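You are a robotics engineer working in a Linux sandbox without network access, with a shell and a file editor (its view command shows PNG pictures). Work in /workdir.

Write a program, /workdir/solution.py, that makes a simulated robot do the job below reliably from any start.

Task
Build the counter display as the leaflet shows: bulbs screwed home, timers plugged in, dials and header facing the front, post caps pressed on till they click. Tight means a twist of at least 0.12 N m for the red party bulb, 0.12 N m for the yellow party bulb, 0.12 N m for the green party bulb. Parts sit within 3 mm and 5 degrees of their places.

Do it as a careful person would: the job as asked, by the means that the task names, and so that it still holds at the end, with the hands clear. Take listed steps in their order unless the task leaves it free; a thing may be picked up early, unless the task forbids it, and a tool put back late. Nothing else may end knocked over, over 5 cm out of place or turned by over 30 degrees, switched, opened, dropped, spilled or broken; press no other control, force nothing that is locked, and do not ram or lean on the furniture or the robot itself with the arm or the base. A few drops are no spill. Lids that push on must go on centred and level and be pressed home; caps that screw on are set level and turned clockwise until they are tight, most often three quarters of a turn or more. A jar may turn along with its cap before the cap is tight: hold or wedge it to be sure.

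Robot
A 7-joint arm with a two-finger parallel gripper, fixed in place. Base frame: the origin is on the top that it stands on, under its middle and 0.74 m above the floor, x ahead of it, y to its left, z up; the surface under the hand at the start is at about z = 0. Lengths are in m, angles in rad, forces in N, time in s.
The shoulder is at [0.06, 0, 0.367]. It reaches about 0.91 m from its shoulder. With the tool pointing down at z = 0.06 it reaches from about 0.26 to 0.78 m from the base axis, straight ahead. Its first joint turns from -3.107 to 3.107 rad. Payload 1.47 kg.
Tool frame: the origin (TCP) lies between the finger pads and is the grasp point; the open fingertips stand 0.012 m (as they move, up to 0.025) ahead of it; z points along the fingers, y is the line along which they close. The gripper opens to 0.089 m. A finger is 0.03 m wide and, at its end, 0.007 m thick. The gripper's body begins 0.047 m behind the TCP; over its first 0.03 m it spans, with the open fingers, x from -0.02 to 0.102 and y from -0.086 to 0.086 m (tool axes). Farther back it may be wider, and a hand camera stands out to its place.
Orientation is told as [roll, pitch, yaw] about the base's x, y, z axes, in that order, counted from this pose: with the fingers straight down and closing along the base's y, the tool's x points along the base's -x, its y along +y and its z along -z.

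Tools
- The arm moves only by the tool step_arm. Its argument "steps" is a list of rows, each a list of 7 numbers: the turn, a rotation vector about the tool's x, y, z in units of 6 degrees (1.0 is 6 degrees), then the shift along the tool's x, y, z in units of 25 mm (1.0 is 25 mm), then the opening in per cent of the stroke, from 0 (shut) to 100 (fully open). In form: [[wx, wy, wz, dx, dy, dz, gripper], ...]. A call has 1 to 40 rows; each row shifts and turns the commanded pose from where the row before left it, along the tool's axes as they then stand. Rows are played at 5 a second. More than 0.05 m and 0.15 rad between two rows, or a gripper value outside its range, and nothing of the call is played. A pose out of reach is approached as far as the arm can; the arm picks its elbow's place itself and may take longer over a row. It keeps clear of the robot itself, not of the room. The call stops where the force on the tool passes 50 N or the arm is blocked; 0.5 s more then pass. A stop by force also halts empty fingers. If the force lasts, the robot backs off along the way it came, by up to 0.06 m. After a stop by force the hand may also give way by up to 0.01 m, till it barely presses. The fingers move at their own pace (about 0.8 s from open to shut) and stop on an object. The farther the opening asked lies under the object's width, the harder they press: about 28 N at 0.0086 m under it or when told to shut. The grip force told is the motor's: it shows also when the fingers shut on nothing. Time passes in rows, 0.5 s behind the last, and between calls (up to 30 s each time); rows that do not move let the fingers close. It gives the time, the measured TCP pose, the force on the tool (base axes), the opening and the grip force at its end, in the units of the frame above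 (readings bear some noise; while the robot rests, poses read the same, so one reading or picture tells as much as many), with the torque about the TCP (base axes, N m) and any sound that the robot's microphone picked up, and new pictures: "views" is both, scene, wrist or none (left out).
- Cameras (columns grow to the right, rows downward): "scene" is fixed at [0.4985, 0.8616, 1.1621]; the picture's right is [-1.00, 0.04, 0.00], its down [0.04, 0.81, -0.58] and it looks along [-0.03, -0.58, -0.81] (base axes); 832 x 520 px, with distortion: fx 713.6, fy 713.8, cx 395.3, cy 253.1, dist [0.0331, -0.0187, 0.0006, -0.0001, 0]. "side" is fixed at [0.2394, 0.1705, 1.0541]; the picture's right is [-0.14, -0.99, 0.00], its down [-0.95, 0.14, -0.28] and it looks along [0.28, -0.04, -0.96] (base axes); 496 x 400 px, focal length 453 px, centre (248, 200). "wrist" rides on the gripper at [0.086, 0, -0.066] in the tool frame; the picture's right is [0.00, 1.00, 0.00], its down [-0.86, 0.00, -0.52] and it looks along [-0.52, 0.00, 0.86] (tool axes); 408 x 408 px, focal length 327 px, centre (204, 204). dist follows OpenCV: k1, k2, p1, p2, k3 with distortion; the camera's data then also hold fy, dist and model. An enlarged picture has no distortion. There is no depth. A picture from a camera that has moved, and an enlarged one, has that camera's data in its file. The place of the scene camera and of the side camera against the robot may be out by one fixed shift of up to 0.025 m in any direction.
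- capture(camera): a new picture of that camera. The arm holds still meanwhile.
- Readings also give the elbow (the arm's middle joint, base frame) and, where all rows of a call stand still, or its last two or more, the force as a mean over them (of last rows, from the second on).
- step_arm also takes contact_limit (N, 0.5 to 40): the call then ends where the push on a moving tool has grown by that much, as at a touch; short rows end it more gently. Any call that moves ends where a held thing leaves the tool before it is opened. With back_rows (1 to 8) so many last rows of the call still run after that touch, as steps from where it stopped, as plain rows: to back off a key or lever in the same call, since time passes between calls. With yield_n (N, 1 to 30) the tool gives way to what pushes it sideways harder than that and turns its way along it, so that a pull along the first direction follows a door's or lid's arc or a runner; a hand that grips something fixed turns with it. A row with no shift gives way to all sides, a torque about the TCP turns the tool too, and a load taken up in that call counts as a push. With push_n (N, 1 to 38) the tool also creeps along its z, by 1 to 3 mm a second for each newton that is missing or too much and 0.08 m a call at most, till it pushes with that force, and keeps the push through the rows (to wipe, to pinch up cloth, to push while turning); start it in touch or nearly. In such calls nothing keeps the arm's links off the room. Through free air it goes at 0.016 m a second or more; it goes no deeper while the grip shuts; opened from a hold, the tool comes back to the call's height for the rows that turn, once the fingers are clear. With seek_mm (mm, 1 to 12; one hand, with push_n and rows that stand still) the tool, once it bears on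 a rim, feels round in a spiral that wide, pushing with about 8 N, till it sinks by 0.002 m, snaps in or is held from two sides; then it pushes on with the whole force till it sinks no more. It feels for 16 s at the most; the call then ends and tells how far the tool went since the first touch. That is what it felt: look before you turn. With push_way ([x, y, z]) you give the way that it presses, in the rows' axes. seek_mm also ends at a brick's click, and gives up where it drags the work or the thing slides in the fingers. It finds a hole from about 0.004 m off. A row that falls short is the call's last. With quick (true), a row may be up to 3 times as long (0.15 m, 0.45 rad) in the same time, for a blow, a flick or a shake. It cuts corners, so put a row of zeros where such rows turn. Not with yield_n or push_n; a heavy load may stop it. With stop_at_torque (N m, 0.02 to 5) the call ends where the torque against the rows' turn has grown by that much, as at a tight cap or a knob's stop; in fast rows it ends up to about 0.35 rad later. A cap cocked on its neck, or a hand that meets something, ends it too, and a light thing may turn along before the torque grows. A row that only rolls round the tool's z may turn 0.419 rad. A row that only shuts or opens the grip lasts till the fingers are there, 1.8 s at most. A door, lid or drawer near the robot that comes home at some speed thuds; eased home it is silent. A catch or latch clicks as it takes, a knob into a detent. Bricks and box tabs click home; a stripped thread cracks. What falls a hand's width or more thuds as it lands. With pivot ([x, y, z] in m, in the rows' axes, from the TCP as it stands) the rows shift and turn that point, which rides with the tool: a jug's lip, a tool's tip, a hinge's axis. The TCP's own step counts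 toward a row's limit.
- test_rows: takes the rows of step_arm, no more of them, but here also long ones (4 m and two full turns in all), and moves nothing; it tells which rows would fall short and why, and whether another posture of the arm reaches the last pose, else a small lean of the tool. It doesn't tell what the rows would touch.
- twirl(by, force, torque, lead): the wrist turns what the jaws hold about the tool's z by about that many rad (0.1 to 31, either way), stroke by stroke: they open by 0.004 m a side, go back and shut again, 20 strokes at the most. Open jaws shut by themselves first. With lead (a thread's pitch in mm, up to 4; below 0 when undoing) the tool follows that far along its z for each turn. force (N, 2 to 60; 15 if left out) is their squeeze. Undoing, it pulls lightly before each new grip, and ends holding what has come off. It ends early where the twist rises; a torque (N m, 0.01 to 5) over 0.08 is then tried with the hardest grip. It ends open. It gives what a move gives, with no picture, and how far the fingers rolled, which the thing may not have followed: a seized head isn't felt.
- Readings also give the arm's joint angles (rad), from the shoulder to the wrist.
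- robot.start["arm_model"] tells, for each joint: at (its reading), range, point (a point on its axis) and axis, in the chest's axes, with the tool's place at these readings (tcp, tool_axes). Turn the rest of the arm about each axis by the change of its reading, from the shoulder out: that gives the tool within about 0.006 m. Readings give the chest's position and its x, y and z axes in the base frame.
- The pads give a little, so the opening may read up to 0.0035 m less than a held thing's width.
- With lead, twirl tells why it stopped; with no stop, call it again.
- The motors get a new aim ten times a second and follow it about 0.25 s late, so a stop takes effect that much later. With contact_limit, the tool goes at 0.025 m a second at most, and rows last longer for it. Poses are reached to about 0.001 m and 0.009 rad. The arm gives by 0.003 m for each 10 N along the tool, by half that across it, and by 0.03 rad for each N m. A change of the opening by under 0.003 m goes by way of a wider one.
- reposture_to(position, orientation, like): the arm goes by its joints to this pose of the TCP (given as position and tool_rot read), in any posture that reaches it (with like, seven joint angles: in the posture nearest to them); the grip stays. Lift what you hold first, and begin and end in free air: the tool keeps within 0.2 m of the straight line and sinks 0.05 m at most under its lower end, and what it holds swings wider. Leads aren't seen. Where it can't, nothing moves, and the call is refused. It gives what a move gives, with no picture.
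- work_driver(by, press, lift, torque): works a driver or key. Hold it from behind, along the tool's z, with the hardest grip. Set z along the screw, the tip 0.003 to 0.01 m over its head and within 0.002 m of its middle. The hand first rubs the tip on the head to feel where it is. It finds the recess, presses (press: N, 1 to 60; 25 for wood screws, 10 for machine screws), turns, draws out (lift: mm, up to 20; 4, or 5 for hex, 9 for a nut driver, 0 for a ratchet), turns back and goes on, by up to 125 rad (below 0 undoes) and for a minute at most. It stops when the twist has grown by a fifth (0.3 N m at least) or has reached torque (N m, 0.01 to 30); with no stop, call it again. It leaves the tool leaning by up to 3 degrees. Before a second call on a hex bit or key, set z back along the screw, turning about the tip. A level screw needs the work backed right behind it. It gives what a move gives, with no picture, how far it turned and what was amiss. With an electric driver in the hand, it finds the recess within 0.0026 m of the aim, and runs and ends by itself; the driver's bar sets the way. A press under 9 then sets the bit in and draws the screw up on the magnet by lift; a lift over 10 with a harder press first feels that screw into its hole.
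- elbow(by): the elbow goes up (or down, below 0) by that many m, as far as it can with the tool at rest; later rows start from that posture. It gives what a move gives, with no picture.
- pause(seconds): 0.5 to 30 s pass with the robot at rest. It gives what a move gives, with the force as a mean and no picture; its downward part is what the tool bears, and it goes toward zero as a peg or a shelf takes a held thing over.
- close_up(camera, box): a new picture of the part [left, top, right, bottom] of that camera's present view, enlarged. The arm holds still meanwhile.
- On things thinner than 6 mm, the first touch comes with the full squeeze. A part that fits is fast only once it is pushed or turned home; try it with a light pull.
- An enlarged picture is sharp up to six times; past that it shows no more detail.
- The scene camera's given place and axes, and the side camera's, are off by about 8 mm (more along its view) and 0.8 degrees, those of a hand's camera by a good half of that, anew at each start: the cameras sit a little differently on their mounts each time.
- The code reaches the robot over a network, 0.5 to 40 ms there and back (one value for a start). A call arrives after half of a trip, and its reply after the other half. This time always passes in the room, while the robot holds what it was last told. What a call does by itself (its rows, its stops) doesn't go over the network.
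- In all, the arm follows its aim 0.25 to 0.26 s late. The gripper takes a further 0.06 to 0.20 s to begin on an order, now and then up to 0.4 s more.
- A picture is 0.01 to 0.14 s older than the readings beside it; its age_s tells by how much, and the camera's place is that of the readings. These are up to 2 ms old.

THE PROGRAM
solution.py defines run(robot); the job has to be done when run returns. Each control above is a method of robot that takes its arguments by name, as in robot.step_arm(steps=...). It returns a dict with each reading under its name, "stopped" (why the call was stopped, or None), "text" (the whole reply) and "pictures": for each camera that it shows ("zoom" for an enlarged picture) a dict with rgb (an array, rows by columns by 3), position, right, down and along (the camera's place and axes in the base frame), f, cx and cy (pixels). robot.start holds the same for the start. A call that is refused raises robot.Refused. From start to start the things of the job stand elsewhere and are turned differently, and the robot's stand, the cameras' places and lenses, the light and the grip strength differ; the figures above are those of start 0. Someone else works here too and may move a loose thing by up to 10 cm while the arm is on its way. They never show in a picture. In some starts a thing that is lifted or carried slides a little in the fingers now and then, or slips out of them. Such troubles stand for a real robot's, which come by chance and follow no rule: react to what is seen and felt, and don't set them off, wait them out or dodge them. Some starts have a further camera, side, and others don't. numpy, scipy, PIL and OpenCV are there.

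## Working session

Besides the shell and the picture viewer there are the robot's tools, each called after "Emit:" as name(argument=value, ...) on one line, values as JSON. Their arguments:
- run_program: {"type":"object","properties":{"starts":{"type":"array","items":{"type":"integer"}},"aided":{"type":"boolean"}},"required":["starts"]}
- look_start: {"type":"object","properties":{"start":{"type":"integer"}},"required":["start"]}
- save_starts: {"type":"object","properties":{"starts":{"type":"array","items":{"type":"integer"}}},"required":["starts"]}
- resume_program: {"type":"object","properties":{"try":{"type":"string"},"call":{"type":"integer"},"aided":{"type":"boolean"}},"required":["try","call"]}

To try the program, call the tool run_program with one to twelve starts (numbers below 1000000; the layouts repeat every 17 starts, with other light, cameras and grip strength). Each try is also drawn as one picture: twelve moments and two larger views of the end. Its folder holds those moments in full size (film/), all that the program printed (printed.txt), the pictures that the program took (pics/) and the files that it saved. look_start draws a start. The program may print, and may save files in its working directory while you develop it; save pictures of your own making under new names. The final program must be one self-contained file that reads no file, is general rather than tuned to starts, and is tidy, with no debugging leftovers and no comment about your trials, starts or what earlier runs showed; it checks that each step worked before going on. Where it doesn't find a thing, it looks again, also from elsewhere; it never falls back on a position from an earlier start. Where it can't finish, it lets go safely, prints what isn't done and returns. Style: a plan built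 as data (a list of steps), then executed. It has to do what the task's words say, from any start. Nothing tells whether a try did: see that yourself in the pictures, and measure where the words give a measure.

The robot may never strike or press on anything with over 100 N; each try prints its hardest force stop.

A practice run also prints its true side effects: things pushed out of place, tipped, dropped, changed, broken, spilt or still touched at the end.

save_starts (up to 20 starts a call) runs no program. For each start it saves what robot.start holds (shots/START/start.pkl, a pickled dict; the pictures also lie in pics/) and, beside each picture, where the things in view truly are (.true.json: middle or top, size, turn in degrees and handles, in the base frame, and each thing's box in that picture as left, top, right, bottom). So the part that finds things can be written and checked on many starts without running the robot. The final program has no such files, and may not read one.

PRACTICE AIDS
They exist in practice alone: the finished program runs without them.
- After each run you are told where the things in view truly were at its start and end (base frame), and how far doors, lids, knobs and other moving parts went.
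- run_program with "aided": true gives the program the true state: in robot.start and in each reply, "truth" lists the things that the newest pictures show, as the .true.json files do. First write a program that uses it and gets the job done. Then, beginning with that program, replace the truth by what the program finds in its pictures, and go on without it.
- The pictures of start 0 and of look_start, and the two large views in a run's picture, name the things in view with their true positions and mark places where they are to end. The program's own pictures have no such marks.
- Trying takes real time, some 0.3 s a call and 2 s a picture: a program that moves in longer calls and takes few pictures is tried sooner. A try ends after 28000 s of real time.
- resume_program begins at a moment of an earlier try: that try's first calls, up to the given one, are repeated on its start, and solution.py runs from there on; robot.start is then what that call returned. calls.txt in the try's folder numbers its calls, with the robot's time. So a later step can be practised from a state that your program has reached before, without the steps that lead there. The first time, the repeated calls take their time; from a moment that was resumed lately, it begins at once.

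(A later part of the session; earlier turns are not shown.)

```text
start 268: the program ran to its end; ended at 880 s after 550 calls; force stops 0; side effects: none; picture: runs/063_start268/film.png
truly, at the start (base frame, m): grooved post middle [0.286, 0.645, 0.098], turned -90.0 degrees; grooved post middle [0.386, 0.645, 0.098], turned -90.0 degrees; header board middle [0.346, 0.715, 0.074], turned 0.0 degrees; red price ticket middle [0.371, 0.565, 0.027], turned -90.0 degrees; yellow price ticket middle [0.441, 0.565, 0.027], turned -90.0 degrees; green price ticket middle [0.301, 0.565, 0.027], turned -90.0 degrees; post cap middle [0.211, 0.63, 0.018], turned -90.0 degrees; post cap middle [0.226, 0.542, 0.018], turned 80.0 degrees; red party bulb middle [0.436, 0.082, 0.048], turned -90.0 degrees; yellow party bulb middle [0.236, 0.075, 0.048], turned -90.0 degrees; green party bulb middle [0.322, 0.095, 0.048], turned -124.0 degrees; dial timer middle [0.283, 0.0, 0.035], turned 179.0 degrees; dial timer middle [0.409, -0.017, 0.036], turned 24.0 degrees; display plinth middle [0.256, 0.32, 0.04], turned -90.0 degrees; display kit board middle [0.326, 0.32, 0.019], turned -90.0 degrees; display leaflet middle [0.596, 0.32, 0.133], turned -90.0 degrees
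truly, at the end (base frame, m): grooved post middle [0.322, 0.441, 0.124], turned -90.0 degrees; grooved post middle [0.321, 0.2, 0.124], turned 90.0 degrees; header board middle [0.322, 0.322, 0.135], turned -90.0 degrees; red price ticket middle [0.19, 0.393, 0.053], turned -90.0 degrees; yellow price ticket middle [0.19, 0.32, 0.053], turned -90.0 degrees; green price ticket middle [0.189, 0.248, 0.053], turned -90.0 degrees; post cap middle [0.321, 0.2, 0.212], turned 180.0 degrees; post cap middle [0.322, 0.441, 0.212], turned 90.0 degrees; red party bulb middle [0.261, 0.393, 0.083], turned -46.0 degrees; yellow party bulb middle [0.261, 0.321, 0.083], turned -57.0 degrees; green party bulb middle [0.261, 0.249, 0.083], turned -104.0 degrees; dial timer middle [0.234, 0.47, 0.066], turned -90.0 degrees; dial timer middle [0.233, 0.174, 0.066], turned -90.0 degrees; display plinth middle [0.256, 0.321, 0.04], turned -90.0 degrees; display kit board middle [0.326, 0.32, 0.019], turned -90.0 degrees
                                                                                                                                                                                                                                                                                                                                                                                                                                                                                                                                                                                                                                                                                                                                                                                                                                                                                                                                                                                                                                                                                                                                                                                                                                                                                                                                                                                                                                   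                                                                                                                                                                                                                                                                                                                                                                                                                                                                                                                                                                                                                                                                                                                                                                                                                                                                                                                                                                                                                                                         plinth moved [-0.5 -0.2] worst (1.5, 'right post') [] NOT DONE [] [] calls 550 real 1061 cpu 82 pics 92

start 269: the program ran to its end; ended at 904 s after 562 calls; force stops 0; side effects: none; picture: runs/063_start269/film.png
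truly, at the start (base frame, m): grooved post middle [0.286, 0.345, 0.098], turned -90.0 degrees; grooved post middle [0.386, 0.345, 0.098], turned -90.0 degrees; header board middle [0.346, 0.415, 0.074], turned 0.0 degrees; red price ticket middle [0.371, 0.265, 0.027], turned -90.0 degrees; yellow price ticket middle [0.441, 0.265, 0.027], turned -90.0 degrees; green price ticket middle [0.301, 0.265, 0.027], turned -90.0 degrees; post cap middle [0.231, 0.336, 0.018], turned -117.0 degrees; post cap middle [0.211, 0.26, 0.018], turned -90.0 degrees; red party bulb middle [0.432, -0.241, 0.048], turned 42.0 degrees; yellow party bulb middle [0.236, -0.225, 0.048], turned -90.0 degrees; green party bulb middle [0.312, -0.244, 0.048], turned 47.0 degrees; dial timer middle [0.271, -0.34, 0.04], turned -90.0 degrees; dial timer middle [0.401, -0.34, 0.04], turned -90.0 degrees; display leaflet middle [0.596, 0.02, 0.133], turned -90.0 degrees; blue tape gun middle [0.332, -0.516, 0.029], turned 2.0 degrees; display kit board middle [0.326, 0.02, 0.019], turned -90.0 degrees
truly, at the end (base frame, m): grooved post middle [0.319, 0.14, 0.124], turned -90.0 degrees; grooved post middle [0.32, -0.1, 0.124], turned 90.0 degrees; header board middle [0.32, 0.02, 0.135], turned -90.0 degrees; red price ticket middle [0.187, 0.091, 0.053], turned 90.0 degrees; yellow price ticket middle [0.188, 0.02, 0.053], turned -90.0 degrees; green price ticket middle [0.188, -0.053, 0.053], turned -90.0 degrees; post cap middle [0.319, 0.14, 0.212], turned -180.0 degrees; post cap middle [0.32, -0.1, 0.212], turned -180.0 degrees; red party bulb middle [0.259, 0.092, 0.083], turned 114.0 degrees; yellow party bulb middle [0.259, 0.02, 0.083], turned -41.0 degrees; green party bulb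 middle [0.259, -0.052, 0.083], turned 58.0 degrees; dial timer middle [0.233, -0.128, 0.066], turned -90.0 degrees; dial timer middle [0.231, 0.169, 0.066], turned -90.0 degrees; display plinth middle [0.254, 0.02, 0.04], turned -90.0 degrees; display kit board middle [0.326, 0.02, 0.019], turned -90.0 degrees; display leaflet middle [0.596, 0.02, 0.133], turned -90.0 degrees
                                                                                                                                                                                                                                                                                                                                                                                                                                                                                                                                                                                                                                                                                                                                                                                                                                                                                                                                                                                                                                                                                                                                                                                                                                                                                                                                                                                                                                                                                                                                                                                                                                                                                                                                                                                                                                                                                                                                                                                                                                                                                                    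                                                                                                                                                                                                                                                                                                                                  plinth moved [ 1.  -1.9] worst (1.4, 'red ticket') ['slot in the red ticket [ 1. -1. -0.] yaw -180 tilt 0'] NOT DONE [] [] calls 562 real 1014 cpu 68 pics 90

start 271: the program ran to its end; ended at 1057 s after 681 calls; force stops 0; side effects: none; picture: runs/063_start271/film.png
truly, at the start (base frame, m): grooved post middle [0.694, 0.289, 0.098], turned -135.0 degrees; grooved post middle [0.764, 0.218, 0.098], turned -135.0 degrees; header board middle [0.786, 0.296, 0.074], turned -45.0 degrees; red price ticket middle [0.697, 0.172, 0.027], turned -135.0 degrees; yellow price ticket middle [0.747, 0.123, 0.027], turned -135.0 degrees; green price ticket middle [0.648, 0.222, 0.027], turned -135.0 degrees; post cap middle [0.654, 0.33, 0.018], turned -10.0 degrees; post cap middle [0.581, 0.282, 0.018], turned -135.0 degrees; red party bulb middle [0.383, -0.206, 0.048], turned -135.0 degrees; yellow party bulb middle [0.27, -0.062, 0.048], turned -60.0 degrees; green party bulb middle [0.319, -0.142, 0.048], turned -135.0 degrees; dial timer middle [0.199, -0.185, 0.04], turned -135.0 degrees; dial timer middle [0.306, -0.267, 0.04], turned -138.0 degrees; display plinth middle [0.443, 0.081, 0.04], turned -135.0 degrees; display kit board middle [0.492, 0.031, 0.019], turned -135.0 degrees
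truly, at the end (base frame, m): grooved post middle [0.575, 0.118, 0.124], turned -135.0 degrees; grooved post middle [0.405, -0.051, 0.124], turned 45.0 degrees; header board middle [0.49, 0.033, 0.135], turned -135.0 degrees; red price ticket middle [0.448, 0.177, 0.053], turned 46.0 degrees; yellow price ticket middle [0.397, 0.127, 0.053], turned -135.0 degrees; green price ticket middle [0.346, 0.076, 0.053], turned -136.0 degrees; post cap middle [0.575, 0.118, 0.212], turned 45.0 degrees; post cap middle [0.405, -0.051, 0.212], turned 134.0 degrees; red party bulb middle [0.498, 0.127, 0.083], turned -74.0 degrees; yellow party bulb middle [0.447, 0.077, 0.083], turned -31.0 degrees; green party bulb middle [0.396, 0.026, 0.083], turned -105.0 degrees; dial timer middle [0.324, -0.008, 0.066], turned -135.0 degrees; dial timer middle [0.533, 0.2, 0.079], turned -135.0 degrees; display plinth middle [0.444, 0.08, 0.04], turned -135.0 degrees; display kit board middle [0.492, 0.031, 0.019], turned -135.0 degrees; display leaflet middle [0.683, -0.16, 0.133], turned -135.0 degrees
                                                                                                                                                                                                                                                                                                                                                                                                                                                                                                                                                                                                                                                                                                                                                                                                                                                                                                                                                                                                                                                                                                                                                                                                                                                                                                                                               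                                                                                                                                                                                                                                                                                                                                                                                                                                                                                                                                                                                                                                                                                                                                                                                                                                                                                                                                                                                                 plinth moved [-0.6  1.1] worst (13.0, 'left timer') ['plug in the left timer [ 0.2  0.1 13. ] yaw 0 tilt 1', 'slot in the red ticket [ 0.6  0.2 -0. ] yaw -179 tilt 0'] NOT DONE ['plug in the left timer'] [] calls 681 real 1191 cpu 109 pics 123
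```

```bash
cd /workdir; cat dev/brief.py | head -20; awk '/== plug in the left/,0' runs/063_start258/printed.txt | cut -c1-190 | grep -v '^ spot.*True' | head -150
```

```text
"""compact view of a run's log: only what is out of the ordinary"""
import sys,re,glob,os
LIM=int(os.environ.get('LIM',3))
import numpy as np
def vec(l,key):
    m=re.search(key+r' \[([^\]]*)\]',l);return np.array(m.group(1).split(),float) if m else np.zeros(3)
for r in sys.argv[1:]:
  for d in sorted(glob.glob('/workdir/runs/%03d_start%s'%(int(r.split(':')[0]),(r+':*').split(':')[1]))):
    print('#####',d);head=head0=None;CNT={};began=False;pend=[];streak=0
    for l in open(d+'/printed.txt'):
        l=re.sub(r' +',' ',l.rstrip());s=l.strip()
        if not s: continue
        if s.startswith('=='): head=head0=s;began=True;continue
        w=s.split()[0];show=True
        if w=='spot': show=(' False ' in s and began) or (' True ' in s and np.abs(vec(s,'err')).max()>(2 if began else 8))
        elif w=='hold': show=np.abs(vec(s,'err')).max()>1.5 or np.abs(vec(s,'shift')).max()>2.5 or np.abs(vec(s,'turn')).max()>3
        elif w=='confirm': show=' False ' in s or 'views 1' not in s or float(s.split()[5])>0.7 or np.abs(vec(s,'true off')).max()>1.5
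        elif w=='choose': show='stopover' in s
        elif w=='stroke': show=np.abs(vec(s,'F')).max()>6
        elif w=='tight': show=False
== plug in the left timer call 209 t=369
 choose 211  lean 0 seat 0 roll 0 w 52 
 hold 221 foot shift [ 0.9 -0.1  0.2] turn [ 0.1  0.3 -0.2] err [-0.   0.4  1.1] yaw 0 tilt 0.6/1 sup 0.83 n 110
 sunk 225 16.1 of 19.0
  ~heard 233 step_arm snap
 confirm 237 True views 1 0.25 err [0.4 0.2 0.4] yaw 0 tilt 0.8/0 true off [-0.9 -0.   0. ] sup 0.42 n 42
== plug in the right timer call 237 t=416
 choose 239  lean 30 seat 90 roll 0 w 32 stopover [ 23. 190.  53.] tilt 89
 choose 245  lean 30 seat 90 roll 0 w 36 stopover [-77. 190.  53.] tilt 89
 hold 254 foot shift [-0.2 -1.9 -0.7] turn [ 0.  1. -0.] err [-0.1  0.6  2.2] yaw -179 tilt 90.2/91 sup 0.54 n 25
  touch 257 foot [-78.2 191.   54.2] goal [-78.4 190.7  42.9] F [ 0.7 -0.1  0.1] M [-3.  2.  3.] 
 choose 261  lean 30 seat 60 roll 0 w 52 stopover [126. 160.   9.] tilt 23
 choose 269  lean 30 seat 60 roll 0 w 52 
 hold 277 foot shift [ 2.8 -1.1 -2.8] turn [-0.1  2.6  0.2] err [-1.9 28.2 -0. ] yaw -1 tilt 2.5/2 sup 0.40 n 48
  plinth [-0.4 -2.5] sup 0.91 n 52
 sunk 281 19.3 of 19.0
  ~moved 282 step_arm t=483 dial timer [151. -54.  68.] -> [ 150. -101.   45.] yaw -89.0 -89.0 tilt 83 tcp [150.   3.  85.]
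 confirm 297 False views 3 9.00 err [-1.2 77.  21. ] yaw -1 tilt 0.0/83 true off [  1.2 -77.  -21. ] sup 0.18 n 54
 spot 302 dial timer False err [-1.3 77.  21. ] yaw -1 tilt 0.0/83 sup 0.43 n 38
 study 302 - 304 dial timer False at [  28. -317.   35.] views 1 err [-1.3 77.  21. ] yaw 0 tilt 0.0/84 sup 0.00 n 0 cpu 0
 study 304 - 310 dial timer False at [153. -98.  35.] views 3 err [-1.3 77.  21. ] yaw 0 tilt 0.0/84 sup 0.16 n 45 cpu 8
 study 310 - 312 dial timer False at [195. -19.  35.] views 1 err [-1.3 77.  21. ] yaw 0 tilt 0.0/84 sup 0.21 n 21 cpu 1
 find 302 dial timer False err [-1.3 77.  21. ] yaw 0 tilt 0.0/84 cpu 9.0
 spot 314 dial timer False err [-1.3 77.  21. ] yaw 0 tilt 0.0/84 sup 0.23 n 23
 find 314 dial timer False err [-1.3 77.  21. ] yaw 0 tilt 0.0/84 cpu 0.2
 spot 316 dial timer False err [-1.3 77.  21. ] yaw 0 tilt 0.0/84 sup 0.47 n 35
 study 316 - 322 dial timer False at [ 115. -100.   35.] views 3 err [-1.3 77.  21. ] yaw 0 tilt 0.0/84 sup 0.12 n 34 cpu 8
 find 316 dial timer False err [-1.3 77.  21. ] yaw 0 tilt 0.0/84 cpu 8.5
 spot 324 dial timer False err [-1.3 76.  21. ] yaw 0 tilt 0.0/84 sup 0.20 n 14
 find 324 dial timer False err [-1.3 76.  21. ] yaw 0 tilt 0.0/84 cpu 0.2
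 spot 326 dial timer False err [-1.3 76.  21. ] yaw 0 tilt 0.0/84 sup 0.00 n 0
 find 326 dial timer False err [-1.3 76.  21. ] yaw 0 tilt 0.0/84 cpu 0.2
 spot 330 dial timer False err [-1.3 76.  21. ] yaw 0 tilt 0.0/84 sup 0.42 n 42
 study 330 - 332 dial timer False at [ 468. -337.   35.] views 1 err [-1.3 76.  21. ] yaw 0 tilt 0.0/84 sup 0.00 n 0 cpu 0
 find 330 dial timer False err [-1.3 76.  21. ] yaw 0 tilt 0.0/84 cpu 0.6
 spot 337 dial timer False err [-1.3 76.  21. ] yaw 0 tilt 0.0/84 sup 0.00 n 0
 find 337 dial timer False err [-1.3 76.  21. ] yaw 0 tilt 0.0/84 cpu 0.2
 spot 339 dial timer False err [-1.3 76.  21. ] yaw 0 tilt 0.0/84 sup 0.00 n 0
 study 339 - 342 dial timer False at [-376.   27.   35.] views 1 err [-1.3 76.  21. ] yaw 0 tilt 0.0/84 sup 0.00 n 0 cpu 1
 find 339 dial timer False err [-1.3 76.  21. ] yaw 0 tilt 0.0/84 cpu 0.8
plug in the right timer: it does not sit in its place
 spot 345 dial timer False err [-1.3 76.  21. ] yaw 0 tilt 0.0/84 sup 0.44 n 44
 study 345 - 351 dial timer True at [154. -96.  35.] views 3 err [-0.  -0.3 -1.1] yaw 0 tilt 90.0/84 sup 0.46 n 79 cpu 8
 find 345 dial timer True err [-0.  -0.3 -1.1] yaw 0 tilt 90.0/84 cpu 7.9
 spot 353 dial timer False err [-0.  -0.3 -1.1] yaw 0 tilt 90.0/84 sup 0.18 n 18
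 spot 353 dial timer False err [-0.  -0.3 -1.1] yaw 0 tilt 90.0/84 sup 0.18 n 18
 study 353 - 355 dial timer False at [271. 179.  35.] views 1 err [-0.  -0.3 -1.1] yaw 0 tilt 90.0/84 sup 0.00 n 0 cpu 1
 find 353 dial timer False err [-0.  -0.3 -1.1] yaw 0 tilt 90.0/84 cpu 0.7
 spot 357 dial timer False err [-0.  -0.3 -1.1] yaw 0 tilt 90.0/84 sup 0.18 n 20
 study 357 - 363 dial timer False at [172. -76.  35.] views 3 err [-0.  -0.3 -1.1] yaw 0 tilt 90.0/84 sup 0.35 n 83 cpu 8
 find 357 dial timer False err [-0.  -0.3 -1.1] yaw 0 tilt 90.0/84 cpu 8.3
plug in the right timer: there is no way to take hold of it
 choose 367  lean 30 seat 120 roll 0 w 52 stopover [-122.  190.   53.] tilt 89
  ~moved 374 step_arm t=668 dial timer [149. -97.  66.] -> [150. -99.  53.] yaw -87.0 -90.0 tilt 89 tcp [150. -92. 103.]
plug in the right timer: the part is stuck
 choose 381  lean 15 seat 105 roll 0 w 52 stopover [-10. 177.  53.] tilt 89
 spot 385 dial timer False err [ 1.3  6.8 12.5] yaw 1 tilt 90.5/89 sup 0.14 n 14
 spot 385 dial timer False err [ 1.3  6.8 12.5] yaw 1 tilt 90.5/89 sup 0.14 n 14
 study 385 - 388 dial timer False at [ 86. -86.  35.] views 1 err [ 1.3  6.8 12.5] yaw 1 tilt 90.5/89 sup 0.24 n 21 cpu 1
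 find 385 dial timer False err [ 1.3  6.8 12.5] yaw 1 tilt 90.5/89 cpu 0.9
 spot 391 dial timer False err [ 1.3  6.8 12.5] yaw 1 tilt 90.5/89 sup 0.26 n 28
 study 391 - 397 dial timer False at [170. -73.  35.] views 3 err [ 1.3  6.8 12.5] yaw 1 tilt 90.5/89 sup 0.26 n 58 cpu 8
 find 391 dial timer False err [ 1.3  6.8 12.5] yaw 1 tilt 90.5/89 cpu 8.2
 choose 401  lean 30 seat 120 roll 0 w 52 stopover [-122.  190.   53.] tilt 89
  ~moved 409 step_arm t=735 dial timer [153. -99.  66.] -> [153. -99.  53.] yaw -90.0 -90.0 tilt 90 tcp [153. -90.  98.]
 spot 414 dial timer False err [ 0.1  5.1 25.4] yaw 0 tilt 91.0/90 sup 0.25 n 25
 spot 414 dial timer False err [ 0.1  5.1 25.4] yaw 0 tilt 91.0/90 sup 0.25 n 25
 study 414 - 420 dial timer False at [155. -66.  35.] views 3 err [ 0.1  5.1 25.4] yaw 0 tilt 91.0/90 sup 0.24 n 58 cpu 7
 study 420 - 422 dial timer False at [270. 204.  35.] views 1 err [ 0.1  5.1 25.4] yaw 0 tilt 91.0/90 sup 0.00 n 0 cpu 1
 find 414 dial timer False err [ 0.1  5.1 25.4] yaw 0 tilt 91.0/90 cpu 7.8
 spot 424 dial timer False err [ 0.1  5.1 25.4] yaw 0 tilt 91.0/90 sup 0.26 n 28
 find 424 dial timer False err [ 0.1  5.1 25.4] yaw 0 tilt 91.0/90 cpu 0.2
 spot 426 dial timer False err [ 0.1  5.1 25.4] yaw 0 tilt 91.0/90 sup 0.31 n 23
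 find 426 dial timer False err [ 0.1  5.1 25.4] yaw 0 tilt 91.0/90 cpu 0.2
plug in the right timer: the part is stuck
 choose 430  lean 14 seat 105 roll 0 w 52 stopover [ 43. 190.  53.] tilt 89
 spot 433 dial timer False err [-13.3   6.7  25.4] yaw -2 tilt 91.0/90 sup 0.47 n 31
 spot 433 dial timer False err [-13.3   6.7  25.4] yaw -2 tilt 91.0/90 sup 0.47 n 31
 study 433 - 435 dial timer False at [ -84. -333.   35.] views 1 err [-13.3   6.7  25.4] yaw -2 tilt 91.0/90 sup 0.00 n 0 cpu 1
 study 435 - 442 dial timer False at [ 152. -108.   35.] views 3 err [-13.3   6.7  25.4] yaw -2 tilt 91.0/90 sup 0.24 n 57 cpu 5
 find 433 dial timer False err [-13.3   6.7  25.4] yaw -2 tilt 91.0/90 cpu 6.0
 spot 446 dial timer False err [-13.3   6.7  25.4] yaw -2 tilt 91.0/90 sup 0.25 n 27
 study 446 - 452 dial timer False at [176. -73.  35.] views 3 err [-13.3   6.7  25.4] yaw -2 tilt 91.0/90 sup 0.29 n 71 cpu 8
 find 446 dial timer False err [-13.3   6.7  25.4] yaw -2 tilt 91.0/90 cpu 8.3
 spot 454 dial timer False err [-13.3   6.7  25.4] yaw -2 tilt 91.0/90 sup 0.36 n 28
 find 454 dial timer False err [-13.3   6.7  25.4] yaw -2 tilt 91.0/90 cpu 0.2
 choose 458  lean 14 seat 105 roll 0 w 52 stopover [ 43. 190.  53.] tilt 89
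 spot 461 dial timer False err [-13.5   7.1  25.5] yaw -2 tilt 91.0/90 sup 0.33 n 22
plug in the right timer: the fingers did not close on the part
 choose 470  lean 15 seat 90 roll 0 w 32 stopover [-10. 177.  53.] tilt 89
 spot 473 dial timer False err [-4.6 13.3 25.5] yaw -1 tilt 91.0/90 sup 0.19 n 15
 spot 473 dial timer False err [-4.6 13.3 25.5] yaw -1 tilt 91.0/90 sup 0.19 n 15
 study 473 - 483 dial timer False at [162. -84.  35.] views 3 err [-4.6 13.3 25.5] yaw -1 tilt 91.0/91 sup 0.21 n 52 cpu 5
 find 473 dial timer False err [-4.6 13.3 25.5] yaw -1 tilt 91.0/91 cpu 4.7
 spot 486 dial timer False err [-4.6 13.3 25.5] yaw -1 tilt 91.0/91 sup 0.30 n 33
 find 486 dial timer False err [-4.6 13.3 25.5] yaw -1 tilt 91.0/91 cpu 0.2
 spot 488 dial timer False err [-4.6 13.3 25.5] yaw -1 tilt 91.0/91 sup 0.19 n 16
 find 488 dial timer False err [-4.6 13.3 25.5] yaw -1 tilt 91.0/91 cpu 0.2
 choose 492  lean 15 seat 90 roll 0 w 32 stopover [-10. 177.  53.] tilt 89
 spot 495 dial timer False err [-11.2   6.1  25.5] yaw 0 tilt 91.0/91 sup 0.32 n 25
 spot 495 dial timer False err [-11.2   6.1  25.5] yaw 0 tilt 91.0/91 sup 0.32 n 25
 study 495 - 505 dial timer False at [167. -81.  35.] views 3 err [-11.2   6.1  25.5] yaw 0 tilt 91.0/91 sup 0.32 n 75 cpu 8
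 find 495 dial timer False err [-11.2   6.1  25.5] yaw 0 tilt 91.0/91 cpu 8.1
 spot 508 dial timer False err [-11.2   6.1  25.5] yaw 0 tilt 91.0/91 sup 0.31 n 34
 find 508 dial timer False err [-11.2   6.1  25.5] yaw 0 tilt 91.0/91 cpu 0.2
 spot 510 dial timer False err [-11.2   6.1  25.5] yaw 0 tilt 91.0/91 sup 0.42 n 30
 find 510 dial timer False err [-11.2   6.1  25.5] yaw 0 tilt 91.0/91 cpu 0.1
 choose 514  lean 15 seat 90 roll 0 w 32 stopover [-10. 177.  53.] tilt 89
 spot 517 dial timer False err [-14.3   6.   25.5] yaw -3 tilt 91.0/91 sup 0.33 n 25
 spot 524 dial timer False err [-14.3   6.   25.5] yaw -3 tilt 91.0/91 sup 0.30 n 34
 spot 524 dial timer False err [-14.3   6.   25.5] yaw -3 tilt 91.0/91 sup 0.30 n 34
 study 524 - 530 dial timer False at [176. -73.  35.] views 3 err [-14.3   6.   25.5] yaw -3 tilt 91.0/91 sup 0.21 n 50 cpu 6
 study 530 - 532 dial timer False at [  40. -120.   35.] views 1 err [-14.3   6.   25.5] yaw -3 tilt 91.0/91 sup 0.10 n 6 cpu 0
 find 524 dial timer False err [-14.3   6.   25.5] yaw -3 tilt 91.0/91 cpu 6.8
 spot 534 dial timer False err [-14.3   6.   25.5] yaw -3 tilt 91.0/91 sup 0.30 n 33
 find 534 dial timer False err [-14.3   6.   25.5] yaw -3 tilt 91.0/91 cpu 0.2
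 spot 536 dial timer False err [-14.3   6.   25.5] yaw -3 tilt 91.0/91 sup 0.36 n 26
 find 536 dial timer False err [-14.3   6.   25.5] yaw -3 tilt 91.0/91 cpu 0.2
plug in the right timer: the fingers did not close on the part
 choose 540  lean 14 seat 105 roll 0 w 52 stopover [-10. 177.  53.] tilt 89
 spot 543 dial timer False err [-17.    6.8  25.5] yaw -5 tilt 91.0/91 sup 0.23 n 23
 spot 543 dial timer False err [-17.    6.8  25.5] yaw -5 tilt 91.0/91 sup 0.23 n 23
 study 543 - 551 dial timer False at [162. -72.  35.] views 3 err [-17.    6.8  25.5] yaw -5 tilt 91.0/91 sup 0.24 n 57 cpu 6
 find 543 dial timer False err [-17.    6.8  25.5] yaw -5 tilt 91.0/91 cpu 6.5
 spot 554 dial timer False err [-17.    6.8  25.5] yaw -5 tilt 91.0/91 sup 0.22 n 24
 find 554 dial timer False err [-17.    6.8  25.5] yaw -5 tilt 91.0/91 cpu 0.2
 spot 556 dial timer False err [-17.    6.8  25.5] yaw -5 tilt 91.0/91 sup 0.36 n 26
 find 556 dial timer False err [-17.    6.8  25.5] yaw -5 tilt 91.0/91 cpu 0.2
 choose 560  lean 14 seat 105 roll 0 w 52 stopover [ 43. 190.  53.] tilt 89
 spot 563 dial timer False err [-14.3   6.5  25.5] yaw -4 tilt 91.0/91 sup 0.38 n 25
  ~moved 565 step_arm t=1024 dial timer [153. -98.  53.] -> [145. -96.  57.] yaw -90.0 -87.0 tilt 90 tcp [137. -92. 128.]
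  ~moved 566 step_arm t=1026 dial timer [145. -96.  57.] -> [153. -99.  53.] yaw -87.0 -90.0 tilt 90 tcp [137. -92. 127.]
 spot 570 dial timer False err [-14.3   7.5  25.5] yaw -4 tilt 91.0/90 sup 0.35 n 23
 spot 570 dial timer False err [-14.3   7.5  25.5] yaw -4 tilt 91.0/90 sup 0.35 n 23
Traceback (most recent call last):
  File "solution.py", line 1567, in view
    view = View(self.arm.picture(box), self.mount, self.balance)
                ~~~~~~~~~~~~~~~~^^^^^
  File "solution.py", line 370, in picture
    picture = self.robot.capture(camera='wrist')['pictures']['wrist']
              ~~~~~~~~~~~~~~~~~~^^^^^^^^^^^^^^^^
  File "solution.py", line 2543, in call
    if self.n>MAXCALLS or time.time()-self.t0>MAXREAL: raise Runaway()
                                                       ^^^^^^^^^^^^^^^
<run_path>.Runaway
                                                                                                                                                                                              
```

```bash
cd /workdir; grep -n -i 'timer' runs/063_start271/printed.txt | cut -c1-200 | tail -22; echo; awk '/== slot in the red/,/== slot in the yellow/' runs/063_start261/printed.txt | cut -c1-200; grep -n 'red price' runs/063_start261/printed.txt | cut -c1-200 | tail; awk '/== look over/,0' runs/063_start261/printed.txt | cut -c1-200
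```

```text
6: spot 5 dial timer True err [ 0.5 -1.  -3. ] yaw 0 tilt 1.3/0 sup 0.97 n 97
7: spot 5 dial timer False err [17.  -3.8  0. ] yaw 3 tilt 0.0/0 sup 0.25 n 25
19: spot 5 dial timer False err [17.  -3.8  0. ] yaw 3 tilt 0.0/0 sup 0.25 n 25
20: study 17 - 21 dial timer True at [337. 148.  35.] views 2 err [-0.9  0.1 -3. ] yaw 0 tilt 0.0/0 sup 0.93 n 186 cpu 3
21: find 5 dial timer True err [-0.9  0.1 -3. ] yaw 0 tilt 0.0/0 cpu 3.6
73:== plug in the left timer call 194 t=333
75: spot 199 dial timer True err [-0.9  0.3  0. ] yaw 0 tilt 0.2/0 sup 0.84 n 85
80:== plug in the right timer call 221 t=379
82: spot 226 dial timer True err [-0.8  0.2 -0.3] yaw 0 tilt 1.1/0 sup 0.80 n 81
83:  ~slide 233 close_up dial timer [0.3 2.5 1.6] tilt 1
104:  ~moved 271 step_arm t=451 dial timer [-148.  -22.   66.] -> [-148.  -21.  105.] yaw -135.0 -135.0 tilt 1 tcp [-147.  -31.  148.]
106:  ~moved 272 step_arm t=453 dial timer [-148.  -21.  105.] -> [-147.  -23.   79.] yaw -135.0 -135.0 tilt 4 tcp [-147.  -31.  149.]
147:  ~moved 376 step_arm t=609 dial timer [-147.  -23.   79.] -> [-148.  -21.   79.] yaw -135.0 -135.0 tilt 1 tcp [-211.   12.   34.]
240: spot 679 dial timer True err [-0.5  1.   0.2] yaw 0 tilt 1.1/1 sup 0.99 n 99
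241:                                                                                                                                                                                                    

== slot in the red ticket call 226 t=387
 spot 228 red price ticket True err [ 0.5 -2.   0. ] yaw 0 tilt 0.3/0 sup 1.00 n 79
 choose 230  lean 0 seat 0 roll 0 w 3 
 spot 234 red price ticket True err [ 0.5 -0.6  0. ] yaw 0 tilt 0.7/0 sup 0.91 n 43
  touch 243 foot [-71.4 -65.7  45.8] goal [-62.9 -66.   46.2] F [0.3 0.4 0.2] M [2.8 1.4 1. ] 
  touch 244 foot [-71.1 -65.6  46.4] goal [-62.9 -66.   46.2] F [-1.8  0.5  0.7] M [2.1 4.9 0. ] 
 sunk 247 9.3 of 9.2
 confirm 252 True views 1 0.19 err [ 0.5 -1.2  0.4] yaw 1 tilt 0.3/0 true off [-0.8  0.9 -0. ] sup 1.00 n 68
== slot in the yellow ticket call 252 t=427
8: spot 13 red price ticket True err [0.2 0.1 0. ] yaw 0 tilt 0.1/0 sup 0.96 n 46
85: spot 228 red price ticket True err [ 0.5 -2.   0. ] yaw 0 tilt 0.3/0 sup 1.00 n 79
87: spot 234 red price ticket True err [ 0.5 -0.6  0. ] yaw 0 tilt 0.7/0 sup 0.91 n 43
96:  ~moved 266 step_arm t=449 red price ticket [-72. -66.  53.] -> [-71. -68.  53.] yaw -135.0 -135.0 tilt 7 tcp [-39. -47. 190.]
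== look over call 493
 confirm 506 False views 3 1.51 err [-0.2 -0.5  1.4] yaw 0 tilt 7.5/7 true off [ 0.1 -1.3 -0. ] sup 0.85 n 174
                                                                                                                                                                                                        
```

```bash
cd /workdir; awk '/== plug in the right/,0' runs/063_start258/printed.txt | cut -c1-190 | grep -v 'False' | head -48; sed -n 1,30p runs/063_start258/printed.txt | grep timer | cut -c1-190; sed -n 92,110p runs/063_start271/printed.txt | cut -c1-190;  awk '/== look over/,0' runs/063_start271/printed.txt | cut -c1-200
```

```text
== plug in the right timer call 237 t=416
 choose 239  lean 30 seat 90 roll 0 w 32 stopover [ 23. 190.  53.] tilt 89
 spot 243 dial timer True err [ 0.  -0.2 -0.3] yaw 27 tilt 90.0/90 sup 0.69 n 55
 choose 245  lean 30 seat 90 roll 0 w 36 stopover [-77. 190.  53.] tilt 89
 spot 248 dial timer True err [-0.1 -0.2 -0.3] yaw 64 tilt 90.0/90 sup 0.69 n 55
 hold 254 foot shift [-0.2 -1.9 -0.7] turn [ 0.  1. -0.] err [-0.1  0.6  2.2] yaw -179 tilt 90.2/91 sup 0.54 n 25
  touch 257 foot [-78.2 191.   54.2] goal [-78.4 190.7  42.9] F [ 0.7 -0.1  0.1] M [-3.  2.  3.] 
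 choose 261  lean 30 seat 60 roll 0 w 52 stopover [126. 160.   9.] tilt 23
 spot 267 dial timer True err [-0.1  0.6 -0.2] yaw 0 tilt 90.0/90 sup 0.83 n 35
 choose 269  lean 30 seat 60 roll 0 w 52 
 spot 271 dial timer True err [ 1.1  2.6 -0.1] yaw 0 tilt 90.0/90 sup 0.74 n 35
 hold 277 foot shift [ 2.8 -1.1 -2.8] turn [-0.1  2.6  0.2] err [-1.9 28.2 -0. ] yaw -1 tilt 2.5/2 sup 0.40 n 48
  plinth [-0.4 -2.5] sup 0.91 n 52
 sunk 281 19.3 of 19.0
  ~moved 282 step_arm t=483 dial timer [151. -54.  68.] -> [ 150. -101.   45.] yaw -89.0 -89.0 tilt 83 tcp [150.   3.  85.]
plug in the right timer: it does not sit in its place
 study 345 - 351 dial timer True at [154. -96.  35.] views 3 err [-0.  -0.3 -1.1] yaw 0 tilt 90.0/84 sup 0.46 n 79 cpu 8
 find 345 dial timer True err [-0.  -0.3 -1.1] yaw 0 tilt 90.0/84 cpu 7.9
 spot 365 dial timer True err [-1.1  5.9 -1.1] yaw 0 tilt 90.0/84 sup 0.66 n 53
plug in the right timer: there is no way to take hold of it
 choose 367  lean 30 seat 120 roll 0 w 52 stopover [-122.  190.   53.] tilt 89
 spot 370 dial timer True err [-0.6  2.4 -1. ] yaw 5 tilt 90.0/84 sup 0.60 n 31
  ~moved 374 step_arm t=668 dial timer [149. -97.  66.] -> [150. -99.  53.] yaw -87.0 -90.0 tilt 89 tcp [150. -92. 103.]
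 spot 379 dial timer True err [ 1.3  6.8 12.5] yaw 1 tilt 90.5/89 sup 0.69 n 40
plug in the right timer: the part is stuck
 choose 381  lean 15 seat 105 roll 0 w 52 stopover [-10. 177.  53.] tilt 89
 spot 399 dial timer True err [ 6.8  2.5 12.5] yaw 0 tilt 90.5/90 sup 0.62 n 52
 choose 401  lean 30 seat 120 roll 0 w 52 stopover [-122.  190.   53.] tilt 89
 spot 405 dial timer True err [ 2.8  4.5 12.6] yaw 1 tilt 90.5/90 sup 0.57 n 30
  ~moved 409 step_arm t=735 dial timer [153. -99.  66.] -> [153. -99.  53.] yaw -90.0 -90.0 tilt 90 tcp [153. -90.  98.]
 spot 428 dial timer True err [-13.3   6.7  25.4] yaw -2 tilt 91.0/90 sup 0.71 n 54
plug in the right timer: the part is stuck
 choose 430  lean 14 seat 105 roll 0 w 52 stopover [ 43. 190.  53.] tilt 89
 spot 456 dial timer True err [-13.5   7.1  25.5] yaw -2 tilt 91.0/90 sup 0.72 n 55
 choose 458  lean 14 seat 105 roll 0 w 52 stopover [ 43. 190.  53.] tilt 89
 spot 468 dial timer True err [-4.6 13.3 25.5] yaw -1 tilt 91.0/90 sup 0.50 n 33
plug in the right timer: the fingers did not close on the part
 choose 470  lean 15 seat 90 roll 0 w 32 stopover [-10. 177.  53.] tilt 89
 spot 490 dial timer True err [-11.2   7.1  25.5] yaw 0 tilt 91.0/91 sup 0.67 n 51
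 choose 492  lean 15 seat 90 roll 0 w 32 stopover [-10. 177.  53.] tilt 89
 spot 512 dial timer True err [-14.3   6.   25.5] yaw -3 tilt 91.0/91 sup 0.70 n 53
 choose 514  lean 15 seat 90 roll 0 w 32 stopover [-10. 177.  53.] tilt 89
 spot 538 dial timer True err [-17.    6.8  25.5] yaw -5 tilt 91.0/91 sup 0.63 n 48
plug in the right timer: the fingers did not close on the part
 choose 540  lean 14 seat 105 roll 0 w 52 stopover [-10. 177.  53.] tilt 89
 spot 558 dial timer True err [-14.3   6.5  25.5] yaw -4 tilt 91.0/91 sup 0.68 n 52
 choose 560  lean 14 seat 105 roll 0 w 52 stopover [ 43. 190.  53.] tilt 89
  ~moved 565 step_arm t=1024 dial timer [153. -98.  53.] -> [145. -96.  57.] yaw -90.0 -87.0 tilt 90 tcp [137. -92. 128.]
 spot 5 dial timer False err [72.1 17.8  5. ] yaw 144 tilt 0.0/90 sup 0.11 n 11
 spot 5 dial timer False err [ 9.   3.8 -0. ] yaw -102 tilt 0.0/0 sup 0.33 n 33
 spot 5 dial timer False err [72.1 17.8  5. ] yaw 144 tilt 0.0/90 sup 0.11 n 11
 study 17 - 21 dial timer True at [371. 146.  35.] views 2 err [ 0.2  0.5 -3. ] yaw 0 tilt 0.0/0 sup 0.94 n 189 cpu 3
 find 5 dial timer True err [ 0.2  0.5 -3. ] yaw 0 tilt 0.0/0 cpu 3.5
 spot 5 dial timer False err [ 9.   3.8 -0. ] yaw -102 tilt 0.0/0 sup 0.30 n 26
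 study 21 - 27 dial timer True at [283.  21.  35.] views 3 err [ 0.   0.6 -0.1] yaw 145 tilt 90.0/90 sup 0.74 n 173 cpu 8
 find 5 dial timer True err [ 0.   0.6 -0.1] yaw 145 tilt 90.0/90 cpu 7.8
  ~moved 252 step_arm t=423 red price ticket [-245.  116.  166.] -> [-146.  -20.   96.] yaw -135.0 -133.0 tilt 86 tcp [-96. -51. 180.]
DROP 252 at [-96. -49. 139.]
  ~moved 253 step_arm t=424 red price ticket [-146.  -20.   96.] -> [-146.  -20.   96.] yaw -133.0 -133.0 tilt 90 tcp [-97. -51. 180.]
slot in the red ticket: by hand
 spot 256 red price ticket False err [ 49.  -29.3 -43. ] yaw -3 tilt 0.2/90 sup 0.05 n 4
 spot 256 red price ticket False err [ 74.  -29.6 -43. ] yaw -3 tilt 0.2/90 sup 0.14 n 12
 spot 256 red price ticket False err [ 49.  -29.3 -43. ] yaw -3 tilt 0.2/90 sup 0.05 n 4
 study 256 - 260 red price ticket True at [-141.  -27.  100.] views 2 err [-0.  -0.2 -5.1] yaw 0 tilt 90.0/90 sup 0.48 n 58 cpu 3
 find 256 red price ticket True err [-0.  -0.2 -5.1] yaw 0 tilt 90.0/90 cpu 2.6
 choose 262  lean 60 seat 30 roll 0 w 50 
 spot 266 red price ticket True err [-0.9  3.6 -5.1] yaw 0 tilt 90.0/90 sup 0.65 n 47
  ~heard 271 step_arm pop
  ~moved 271 step_arm t=451 dial timer [-148.  -22.   66.] -> [-148.  -21.  105.] yaw -135.0 -135.0 tilt 1 tcp [-147.  -31.  148.]
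  ~moved 272 step_arm t=453 red price ticket [-147.  -19.  135.] -> [-147.  -23.  108.] yaw -132.0 -135.0 tilt 94 tcp [-147.  -31.  149.]
  ~moved 272 step_arm t=453 dial timer [-148.  -21.  105.] -> [-147.  -23.   79.] yaw -135.0 -135.0 tilt 4 tcp [-147.  -31.  149.]
 spot 276 red price ticket True err [ 3.8  4.3 17.1] yaw 2 tilt 90.1/94 sup 0.62 n 38
slot in the red ticket: the part is stuck
 choose 278  lean 53 seat 37 roll 0 w 50 
 spot 281 red price ticket False err [ 3.8  4.3 17.1] yaw 2 tilt 90.1/94 sup 0.21 n 15
== look over call 662
 confirm 675 False views 3 4.33 err [-0.3  0.7 -0. ] yaw 0 tilt 0.4/1 true off [ 0.5 -0.8 13. ] sup 0.21 n 63
 spot 679 dial timer True err [-0.5  1.   0.2] yaw 0 tilt 1.1/1 sup 0.99 n 99
                                                                                                                                                                                                        
```

```bash
cd /workdir; awk '/== slot in the green/,/== stand up the left/' runs/063_start267/printed.txt | cut -c1-170 | head -70; grep -c . runs/063_start255/printed.txt; grep '^==\|^[a-z]\|DROP' runs/063_start255/printed.txt | cut -c1-150; cat dev/util.py dev/dump.py dev/t_case.py
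```

```text
== slot in the green ticket call 328 t=546
 spot 331 green price ticket True err [-0.9  0.6  0.2] yaw 0 tilt 0.5/0 sup 0.97 n 78
 choose 333  lean 9 seat 9 roll 0 w 50 
 spot 338 green price ticket True err [-0.2 -0.9  0. ] yaw 0 tilt 0.8/0 sup 0.97 n 78
  ~heard 343 step_arm thud
  ~moved 343 step_arm t=567 green price ticket [-244.   45.  168.] -> [-157.   23.   53.] yaw -90.0 -89.0 tilt 0 tcp [-109.   11.  206.]
DROP 343 at [-109.    9.  169.]
slot in the green ticket: by hand
 spot 347 green price ticket False err [ 48.1 -14.5   0. ] yaw 0 tilt 0.4/0 sup 0.04 n 2
 spot 347 green price ticket False err [ 37.7 -14.7  -0. ] yaw 0 tilt 0.4/0 sup 0.13 n 8
 spot 347 green price ticket False err [ 48.1 -14.5   0. ] yaw 0 tilt 0.4/0 sup 0.04 n 2
 study 347 - 351 green price ticket True at [-172.   -5.   35.] views 2 err [-2.1 -0.9  0. ] yaw -1 tilt 0.0/0 sup 0.76 n 94 cpu 3
 find 347 green price ticket True err [-2.1 -0.9  0. ] yaw -1 tilt 0.0/0 cpu 3.3
 spot 354 green price ticket True err [-2.  -0.2  0. ] yaw 0 tilt 0.1/0 sup 0.93 n 54
 spot 354 post cap True err [-0.3 -1.5  0. ] yaw -4 tilt 0.0/0 sup 0.70 n 31
  ~moved 360 step_arm t=602 green price ticket [-157.   23.   53.] -> [-151.   23.   53.] yaw -89.0 -90.0 tilt 0 tcp [-195.   23.   47.]
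 study 365 - 370 green price ticket True at [-147.   23.   53.] views 2 err [-0.4 -0.2  0. ] yaw 0 tilt 0.0/0 sup 0.99 n 146 cpu 3
slot in the green ticket: there is no way to take hold of it
 spot 372 green price ticket True err [-0.3 -0.2  0. ] yaw 0 tilt 1.3/0 sup 0.99 n 89
 spot 374 green price ticket True err [-1.3 -0.6  0. ] yaw 0 tilt 0.5/0 sup 1.00 n 90
 spot 374 post cap True err [-2.6 -1.9  0. ] yaw 2 tilt 0.0/0 sup 0.84 n 37
 study 382 - 387 green price ticket True at [-139.   23.   53.] views 2 err [-0.1 -0.3  0. ] yaw 0 tilt 0.0/0 sup 0.96 n 173 cpu 3
slot in the green ticket: there is no way to take hold of it
 spot 389 green price ticket True err [0.4 0.5 0.2] yaw 0 tilt 1.1/0 sup 1.00 n 87
 spot 391 green price ticket True err [-1.1 -0.4  0. ] yaw 1 tilt 0.4/0 sup 1.00 n 90
 spot 391 post cap True err [-2.3 -1.8  0. ] yaw 1 tilt 0.0/0 sup 0.80 n 35
 study 399 - 404 green price ticket True at [-139.   23.   53.] views 2 err [ 0.3 -0.5  0. ] yaw 0 tilt 0.0/0 sup 0.97 n 174 cpu 3
slot in the green ticket: there is no way to take hold of it
== slot in the green ticket call 404 t=685
 spot 406 green price ticket True err [ 0.2 -0.2  0.1] yaw 0 tilt 0.6/0 sup 0.95 n 83
 spot 408 green price ticket True err [-0.8 -0.4  0. ] yaw 0 tilt 0.2/0 sup 1.00 n 90
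 spot 408 post cap True err [-2.  -1.8  0. ] yaw 1 tilt 0.0/0 sup 0.77 n 34
 study 416 - 420 green price ticket True at [-138.   23.   53.] views 2 err [-0.2 -0.4  0. ] yaw 0 tilt 0.0/0 sup 0.97 n 143 cpu 4
slot in the green ticket: there is no way to take hold of it
 spot 422 green price ticket True err [ 0.1 -0.1  0.2] yaw 0 tilt 0.8/0 sup 0.99 n 87
 spot 424 green price ticket True err [-0.8 -0.2  0. ] yaw 0 tilt 0.3/0 sup 1.00 n 90
 spot 424 post cap True err [-2.1 -1.7  0. ] yaw 2 tilt 0.0/0 sup 0.80 n 35
 study 432 - 438 green price ticket True at [-138.   23.   53.] views 3 err [-0.4 -0.2  0. ] yaw 0 tilt 0.0/0 sup 0.96 n 192 cpu 7
slot in the green ticket: there is no way to take hold of it
 spot 440 green price ticket True err [-0.4 -0.5  0.1] yaw 0 tilt 1.1/0 sup 0.99 n 87
 spot 442 green price ticket True err [-0.5 -0.6  0. ] yaw 0 tilt 0.4/0 sup 1.00 n 90
 spot 442 post cap True err [-1.8 -2.3  0. ] yaw 3 tilt 0.0/0 sup 0.75 n 33
 study 450 - 457 green price ticket True at [-138.   23.   53.] views 3 err [-0.2 -0.3  0. ] yaw 0 tilt 0.0/0 sup 0.80 n 136 cpu 7
slot in the green ticket: there is no way to take hold of it
== stand up the left post call 457 t=799
323
== screw in the red bulb call 28 t=47
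== screw in the yellow bulb call 84 t=146
== screw in the green bulb call 139 t=238
== plug in the left timer call 194 t=332
== plug in the right timer call 214 t=363
== slot in the red ticket call 233 t=389
DROP 245 at [-191.   47.  152.]
slot in the red ticket: by hand
== slot in the yellow ticket call 280 t=459
== slot in the green ticket call 307 t=501
slot in the green ticket: the part has left the fingers
DROP 335 at [-235.   44.  122.]
slot in the green ticket: by hand
== stand up the left post call 369 t=581
DROP 381 at [-231.   62.  133.]
stand up the left post: by hand
== stand up the right post call 412 t=646
DROP 423 at [-153.  123.  159.]
stand up the right post: by hand
stand up the right post: it does not sit in its place
stand up the right post: it does not find its seat
stand up the right post: the part has left the fingers
== slide in the header call 778 t=1269
import sys,pickle,time,json,glob; sys.path.insert(0,'/workdir')
from solution import *
from PIL import Image
np.set_printoptions(suppress=True,precision=2,linewidth=170)
def draw(view,items,k=1,gamma=.7):
    im=cv2.resize((255*(view.rgb.clip(0,255)/255)**gamma).astype('uint8'),None,fx=k,fy=k,interpolation=cv2.INTER_CUBIC)
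    for outline,T in items:
        E=outline(apply(inv(T),view.pose[:3,3]));P=apply(T,E[:,:3])
        for (x,y),v in zip(view.project(P),view.sees(P)):
            if abs(x)<5000 and abs(y)<5000: cv2.circle(im,(int(((x+.5)*k-.5)*16),int(((y+.5)*k-.5)*16)),14,(255,0,255) if v else (0,200,255),-1,cv2.LINE_AA,4)
    return im
def tile(ims,cols,out='/tmp/m.png'):
    h=max(i.shape[0] for i in ims);w=max(i.shape[1] for i in ims);M=np.zeros((h*((len(ims)+cols-1)//cols),w*cols,3),'uint8')
    for n,i in enumerate(ims): M[n//cols*h:n//cols*h+i.shape[0],n%cols*w:n%cols*w+i.shape[1]]=i
    Image.fromarray(M).save(out)
LAYOUT={**{s:(.4428,.0809,-135) for s in(0,1,5,8,9,16)},**{s:(.4074,.0452,-135) for s in(6,10,11)},**{s:(.256,.12,-90) for s in(2,4)},**{s:(.256,.32,-90) for s in(3,12,13,15)},7:(.256,-.18,-90),14:(.256,.02,-90)}
def true_kit(s):
    x,y,a=LAYOUT[s%17];return pose((x,y,0),a*DEG*Z)
def draw_match(view,kind,T,size=400):
    seen=inv(view.pose)@T;P,found,N,good=match_edges(view,kind.outline,seen,.0005);at=view.pixels(apply(seen,P));miss=((at-found)*N).sum(1)
    k=4;im=draw(view,[],k)
    for p,g,m in zip(at,good,miss): cv2.circle(im,tuple(np.rint((p+.5)*k-.5).astype(int).tolist()),3,(0,255,0) if g and abs(m)<1 else (255,0,0) if not g else (0,80,255),-1)
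    c=(at.max(0)+at.min(0))/2;h=np.ptp(at,axis=0).max()*.55+8;x,y=np.clip((c-h)*k,0,None).astype(int)
    return cv2.resize(im[y:y+int(2*h*k),x:x+int(2*h*k)],(size,size),interpolation=cv2.INTER_AREA)
from util import *
class FakeArm: pass
def load(f):
    d=pickle.load(open(f,'rb'));cell=Cell.__new__(Cell);cell.kit,cell.board=d['kit'],d['board']
    cell.parts=[Part(k,T,se,fi) for (k,_),T,fi,se in zip(HOMES,d['poses'],d['fitted'],d.get('seen',[True]*13))]
    cell.held=None if d['held'] is None else cell.parts[d['held']];cell.hold=d['hold'];cell.arm=FakeArm();cell.arm.tool=d['tool'];cell.arm.gap=d["gap"];cell.arm.camera=inv(d["tool"])@camera_pose(d["views"][-1][0])
    eyes=Eyes(cell);eyes.mount,eyes.balance=d['mount'],d['balance'];part=None if d['part'] is None else cell.parts[d['part']];views=[]
    for pic,fingers in d['views']:
        v=View(pic,eyes.mount,eyes.balance);v.fingers=fingers;views.append(eyes.focus(v,part))
    return d,eyes,views,part
NAMES={**{k:c+' party bulb' for c,k in BULBS.items()},**{k:c+' price ticket' for c,k in TICKETS.items()},TIMER:'dial timer',POST:'grooved post',HEADER:'header board',CAP:'post cap'}
MID={Bulb:.0392,Timer:.028,Ticket:.018,Post:.0885,Header:.065,Cap:.009}
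def truth(d,part,T=None):
    T=part.pose if T is None else T;c=apply(T,MID[type(part.kind)]*Z)
    t=min([t for t in d['truth'] if t['name']==NAMES[part.kind]],key=lambda t:norm(c-t['centre']))
    return t,pose(t['centre'],t['yaw']*DEG*Z)@pose(-MID[type(part.kind)]*Z)
def err(d,part,T=None):
    T=part.pose if T is None else T;t,G=truth(d,part,T);c=apply(T,MID[type(part.kind)]*Z)
    return 'err(own) %s turn %s tilt/%d'%(1000*G[:3,:3].T@(c-t['centre']),turn_of(inv(G)@T)/DEG,t['tilt'])
from plan_mc import *
def case(f):
    n=int(f.split('start')[1].split('/')[0]);b=make({0:0,1:0,5:0,8:0,9:0,16:0,6:6,10:6,11:6,2:2,4:2,3:3,12:3,13:3,15:3,7:7,14:14}[n%17]);fake(b);ST=pickle.load(open('/workdir/runs/'+f,'rb'));cell=b.cell
    cell.kit,cell.board=ST['kit'],ST['board'];cell.parts=[Part(k,T,se,fi) for (k,_),T,fi,se in zip(HOMES,ST['poses'],ST['fitted'],ST['seen'])]
    for s in b.plan:
        for p in cell.parts:
            if p.fitted and p.kind is s.kind and apart(p.pose,s.goal(cell.kit))[0]<.01: s.part,s.state=p,'done'
    p=cell.parts[ST['part']];p.seen=True
    return b,p
def kit(b,T): T=inv(b.cell.kit)@T;return '%s x%s z%s'%((1000*T[:3,3]).round(),T[:3,0].round(2),T[:3,2].round(2))
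```

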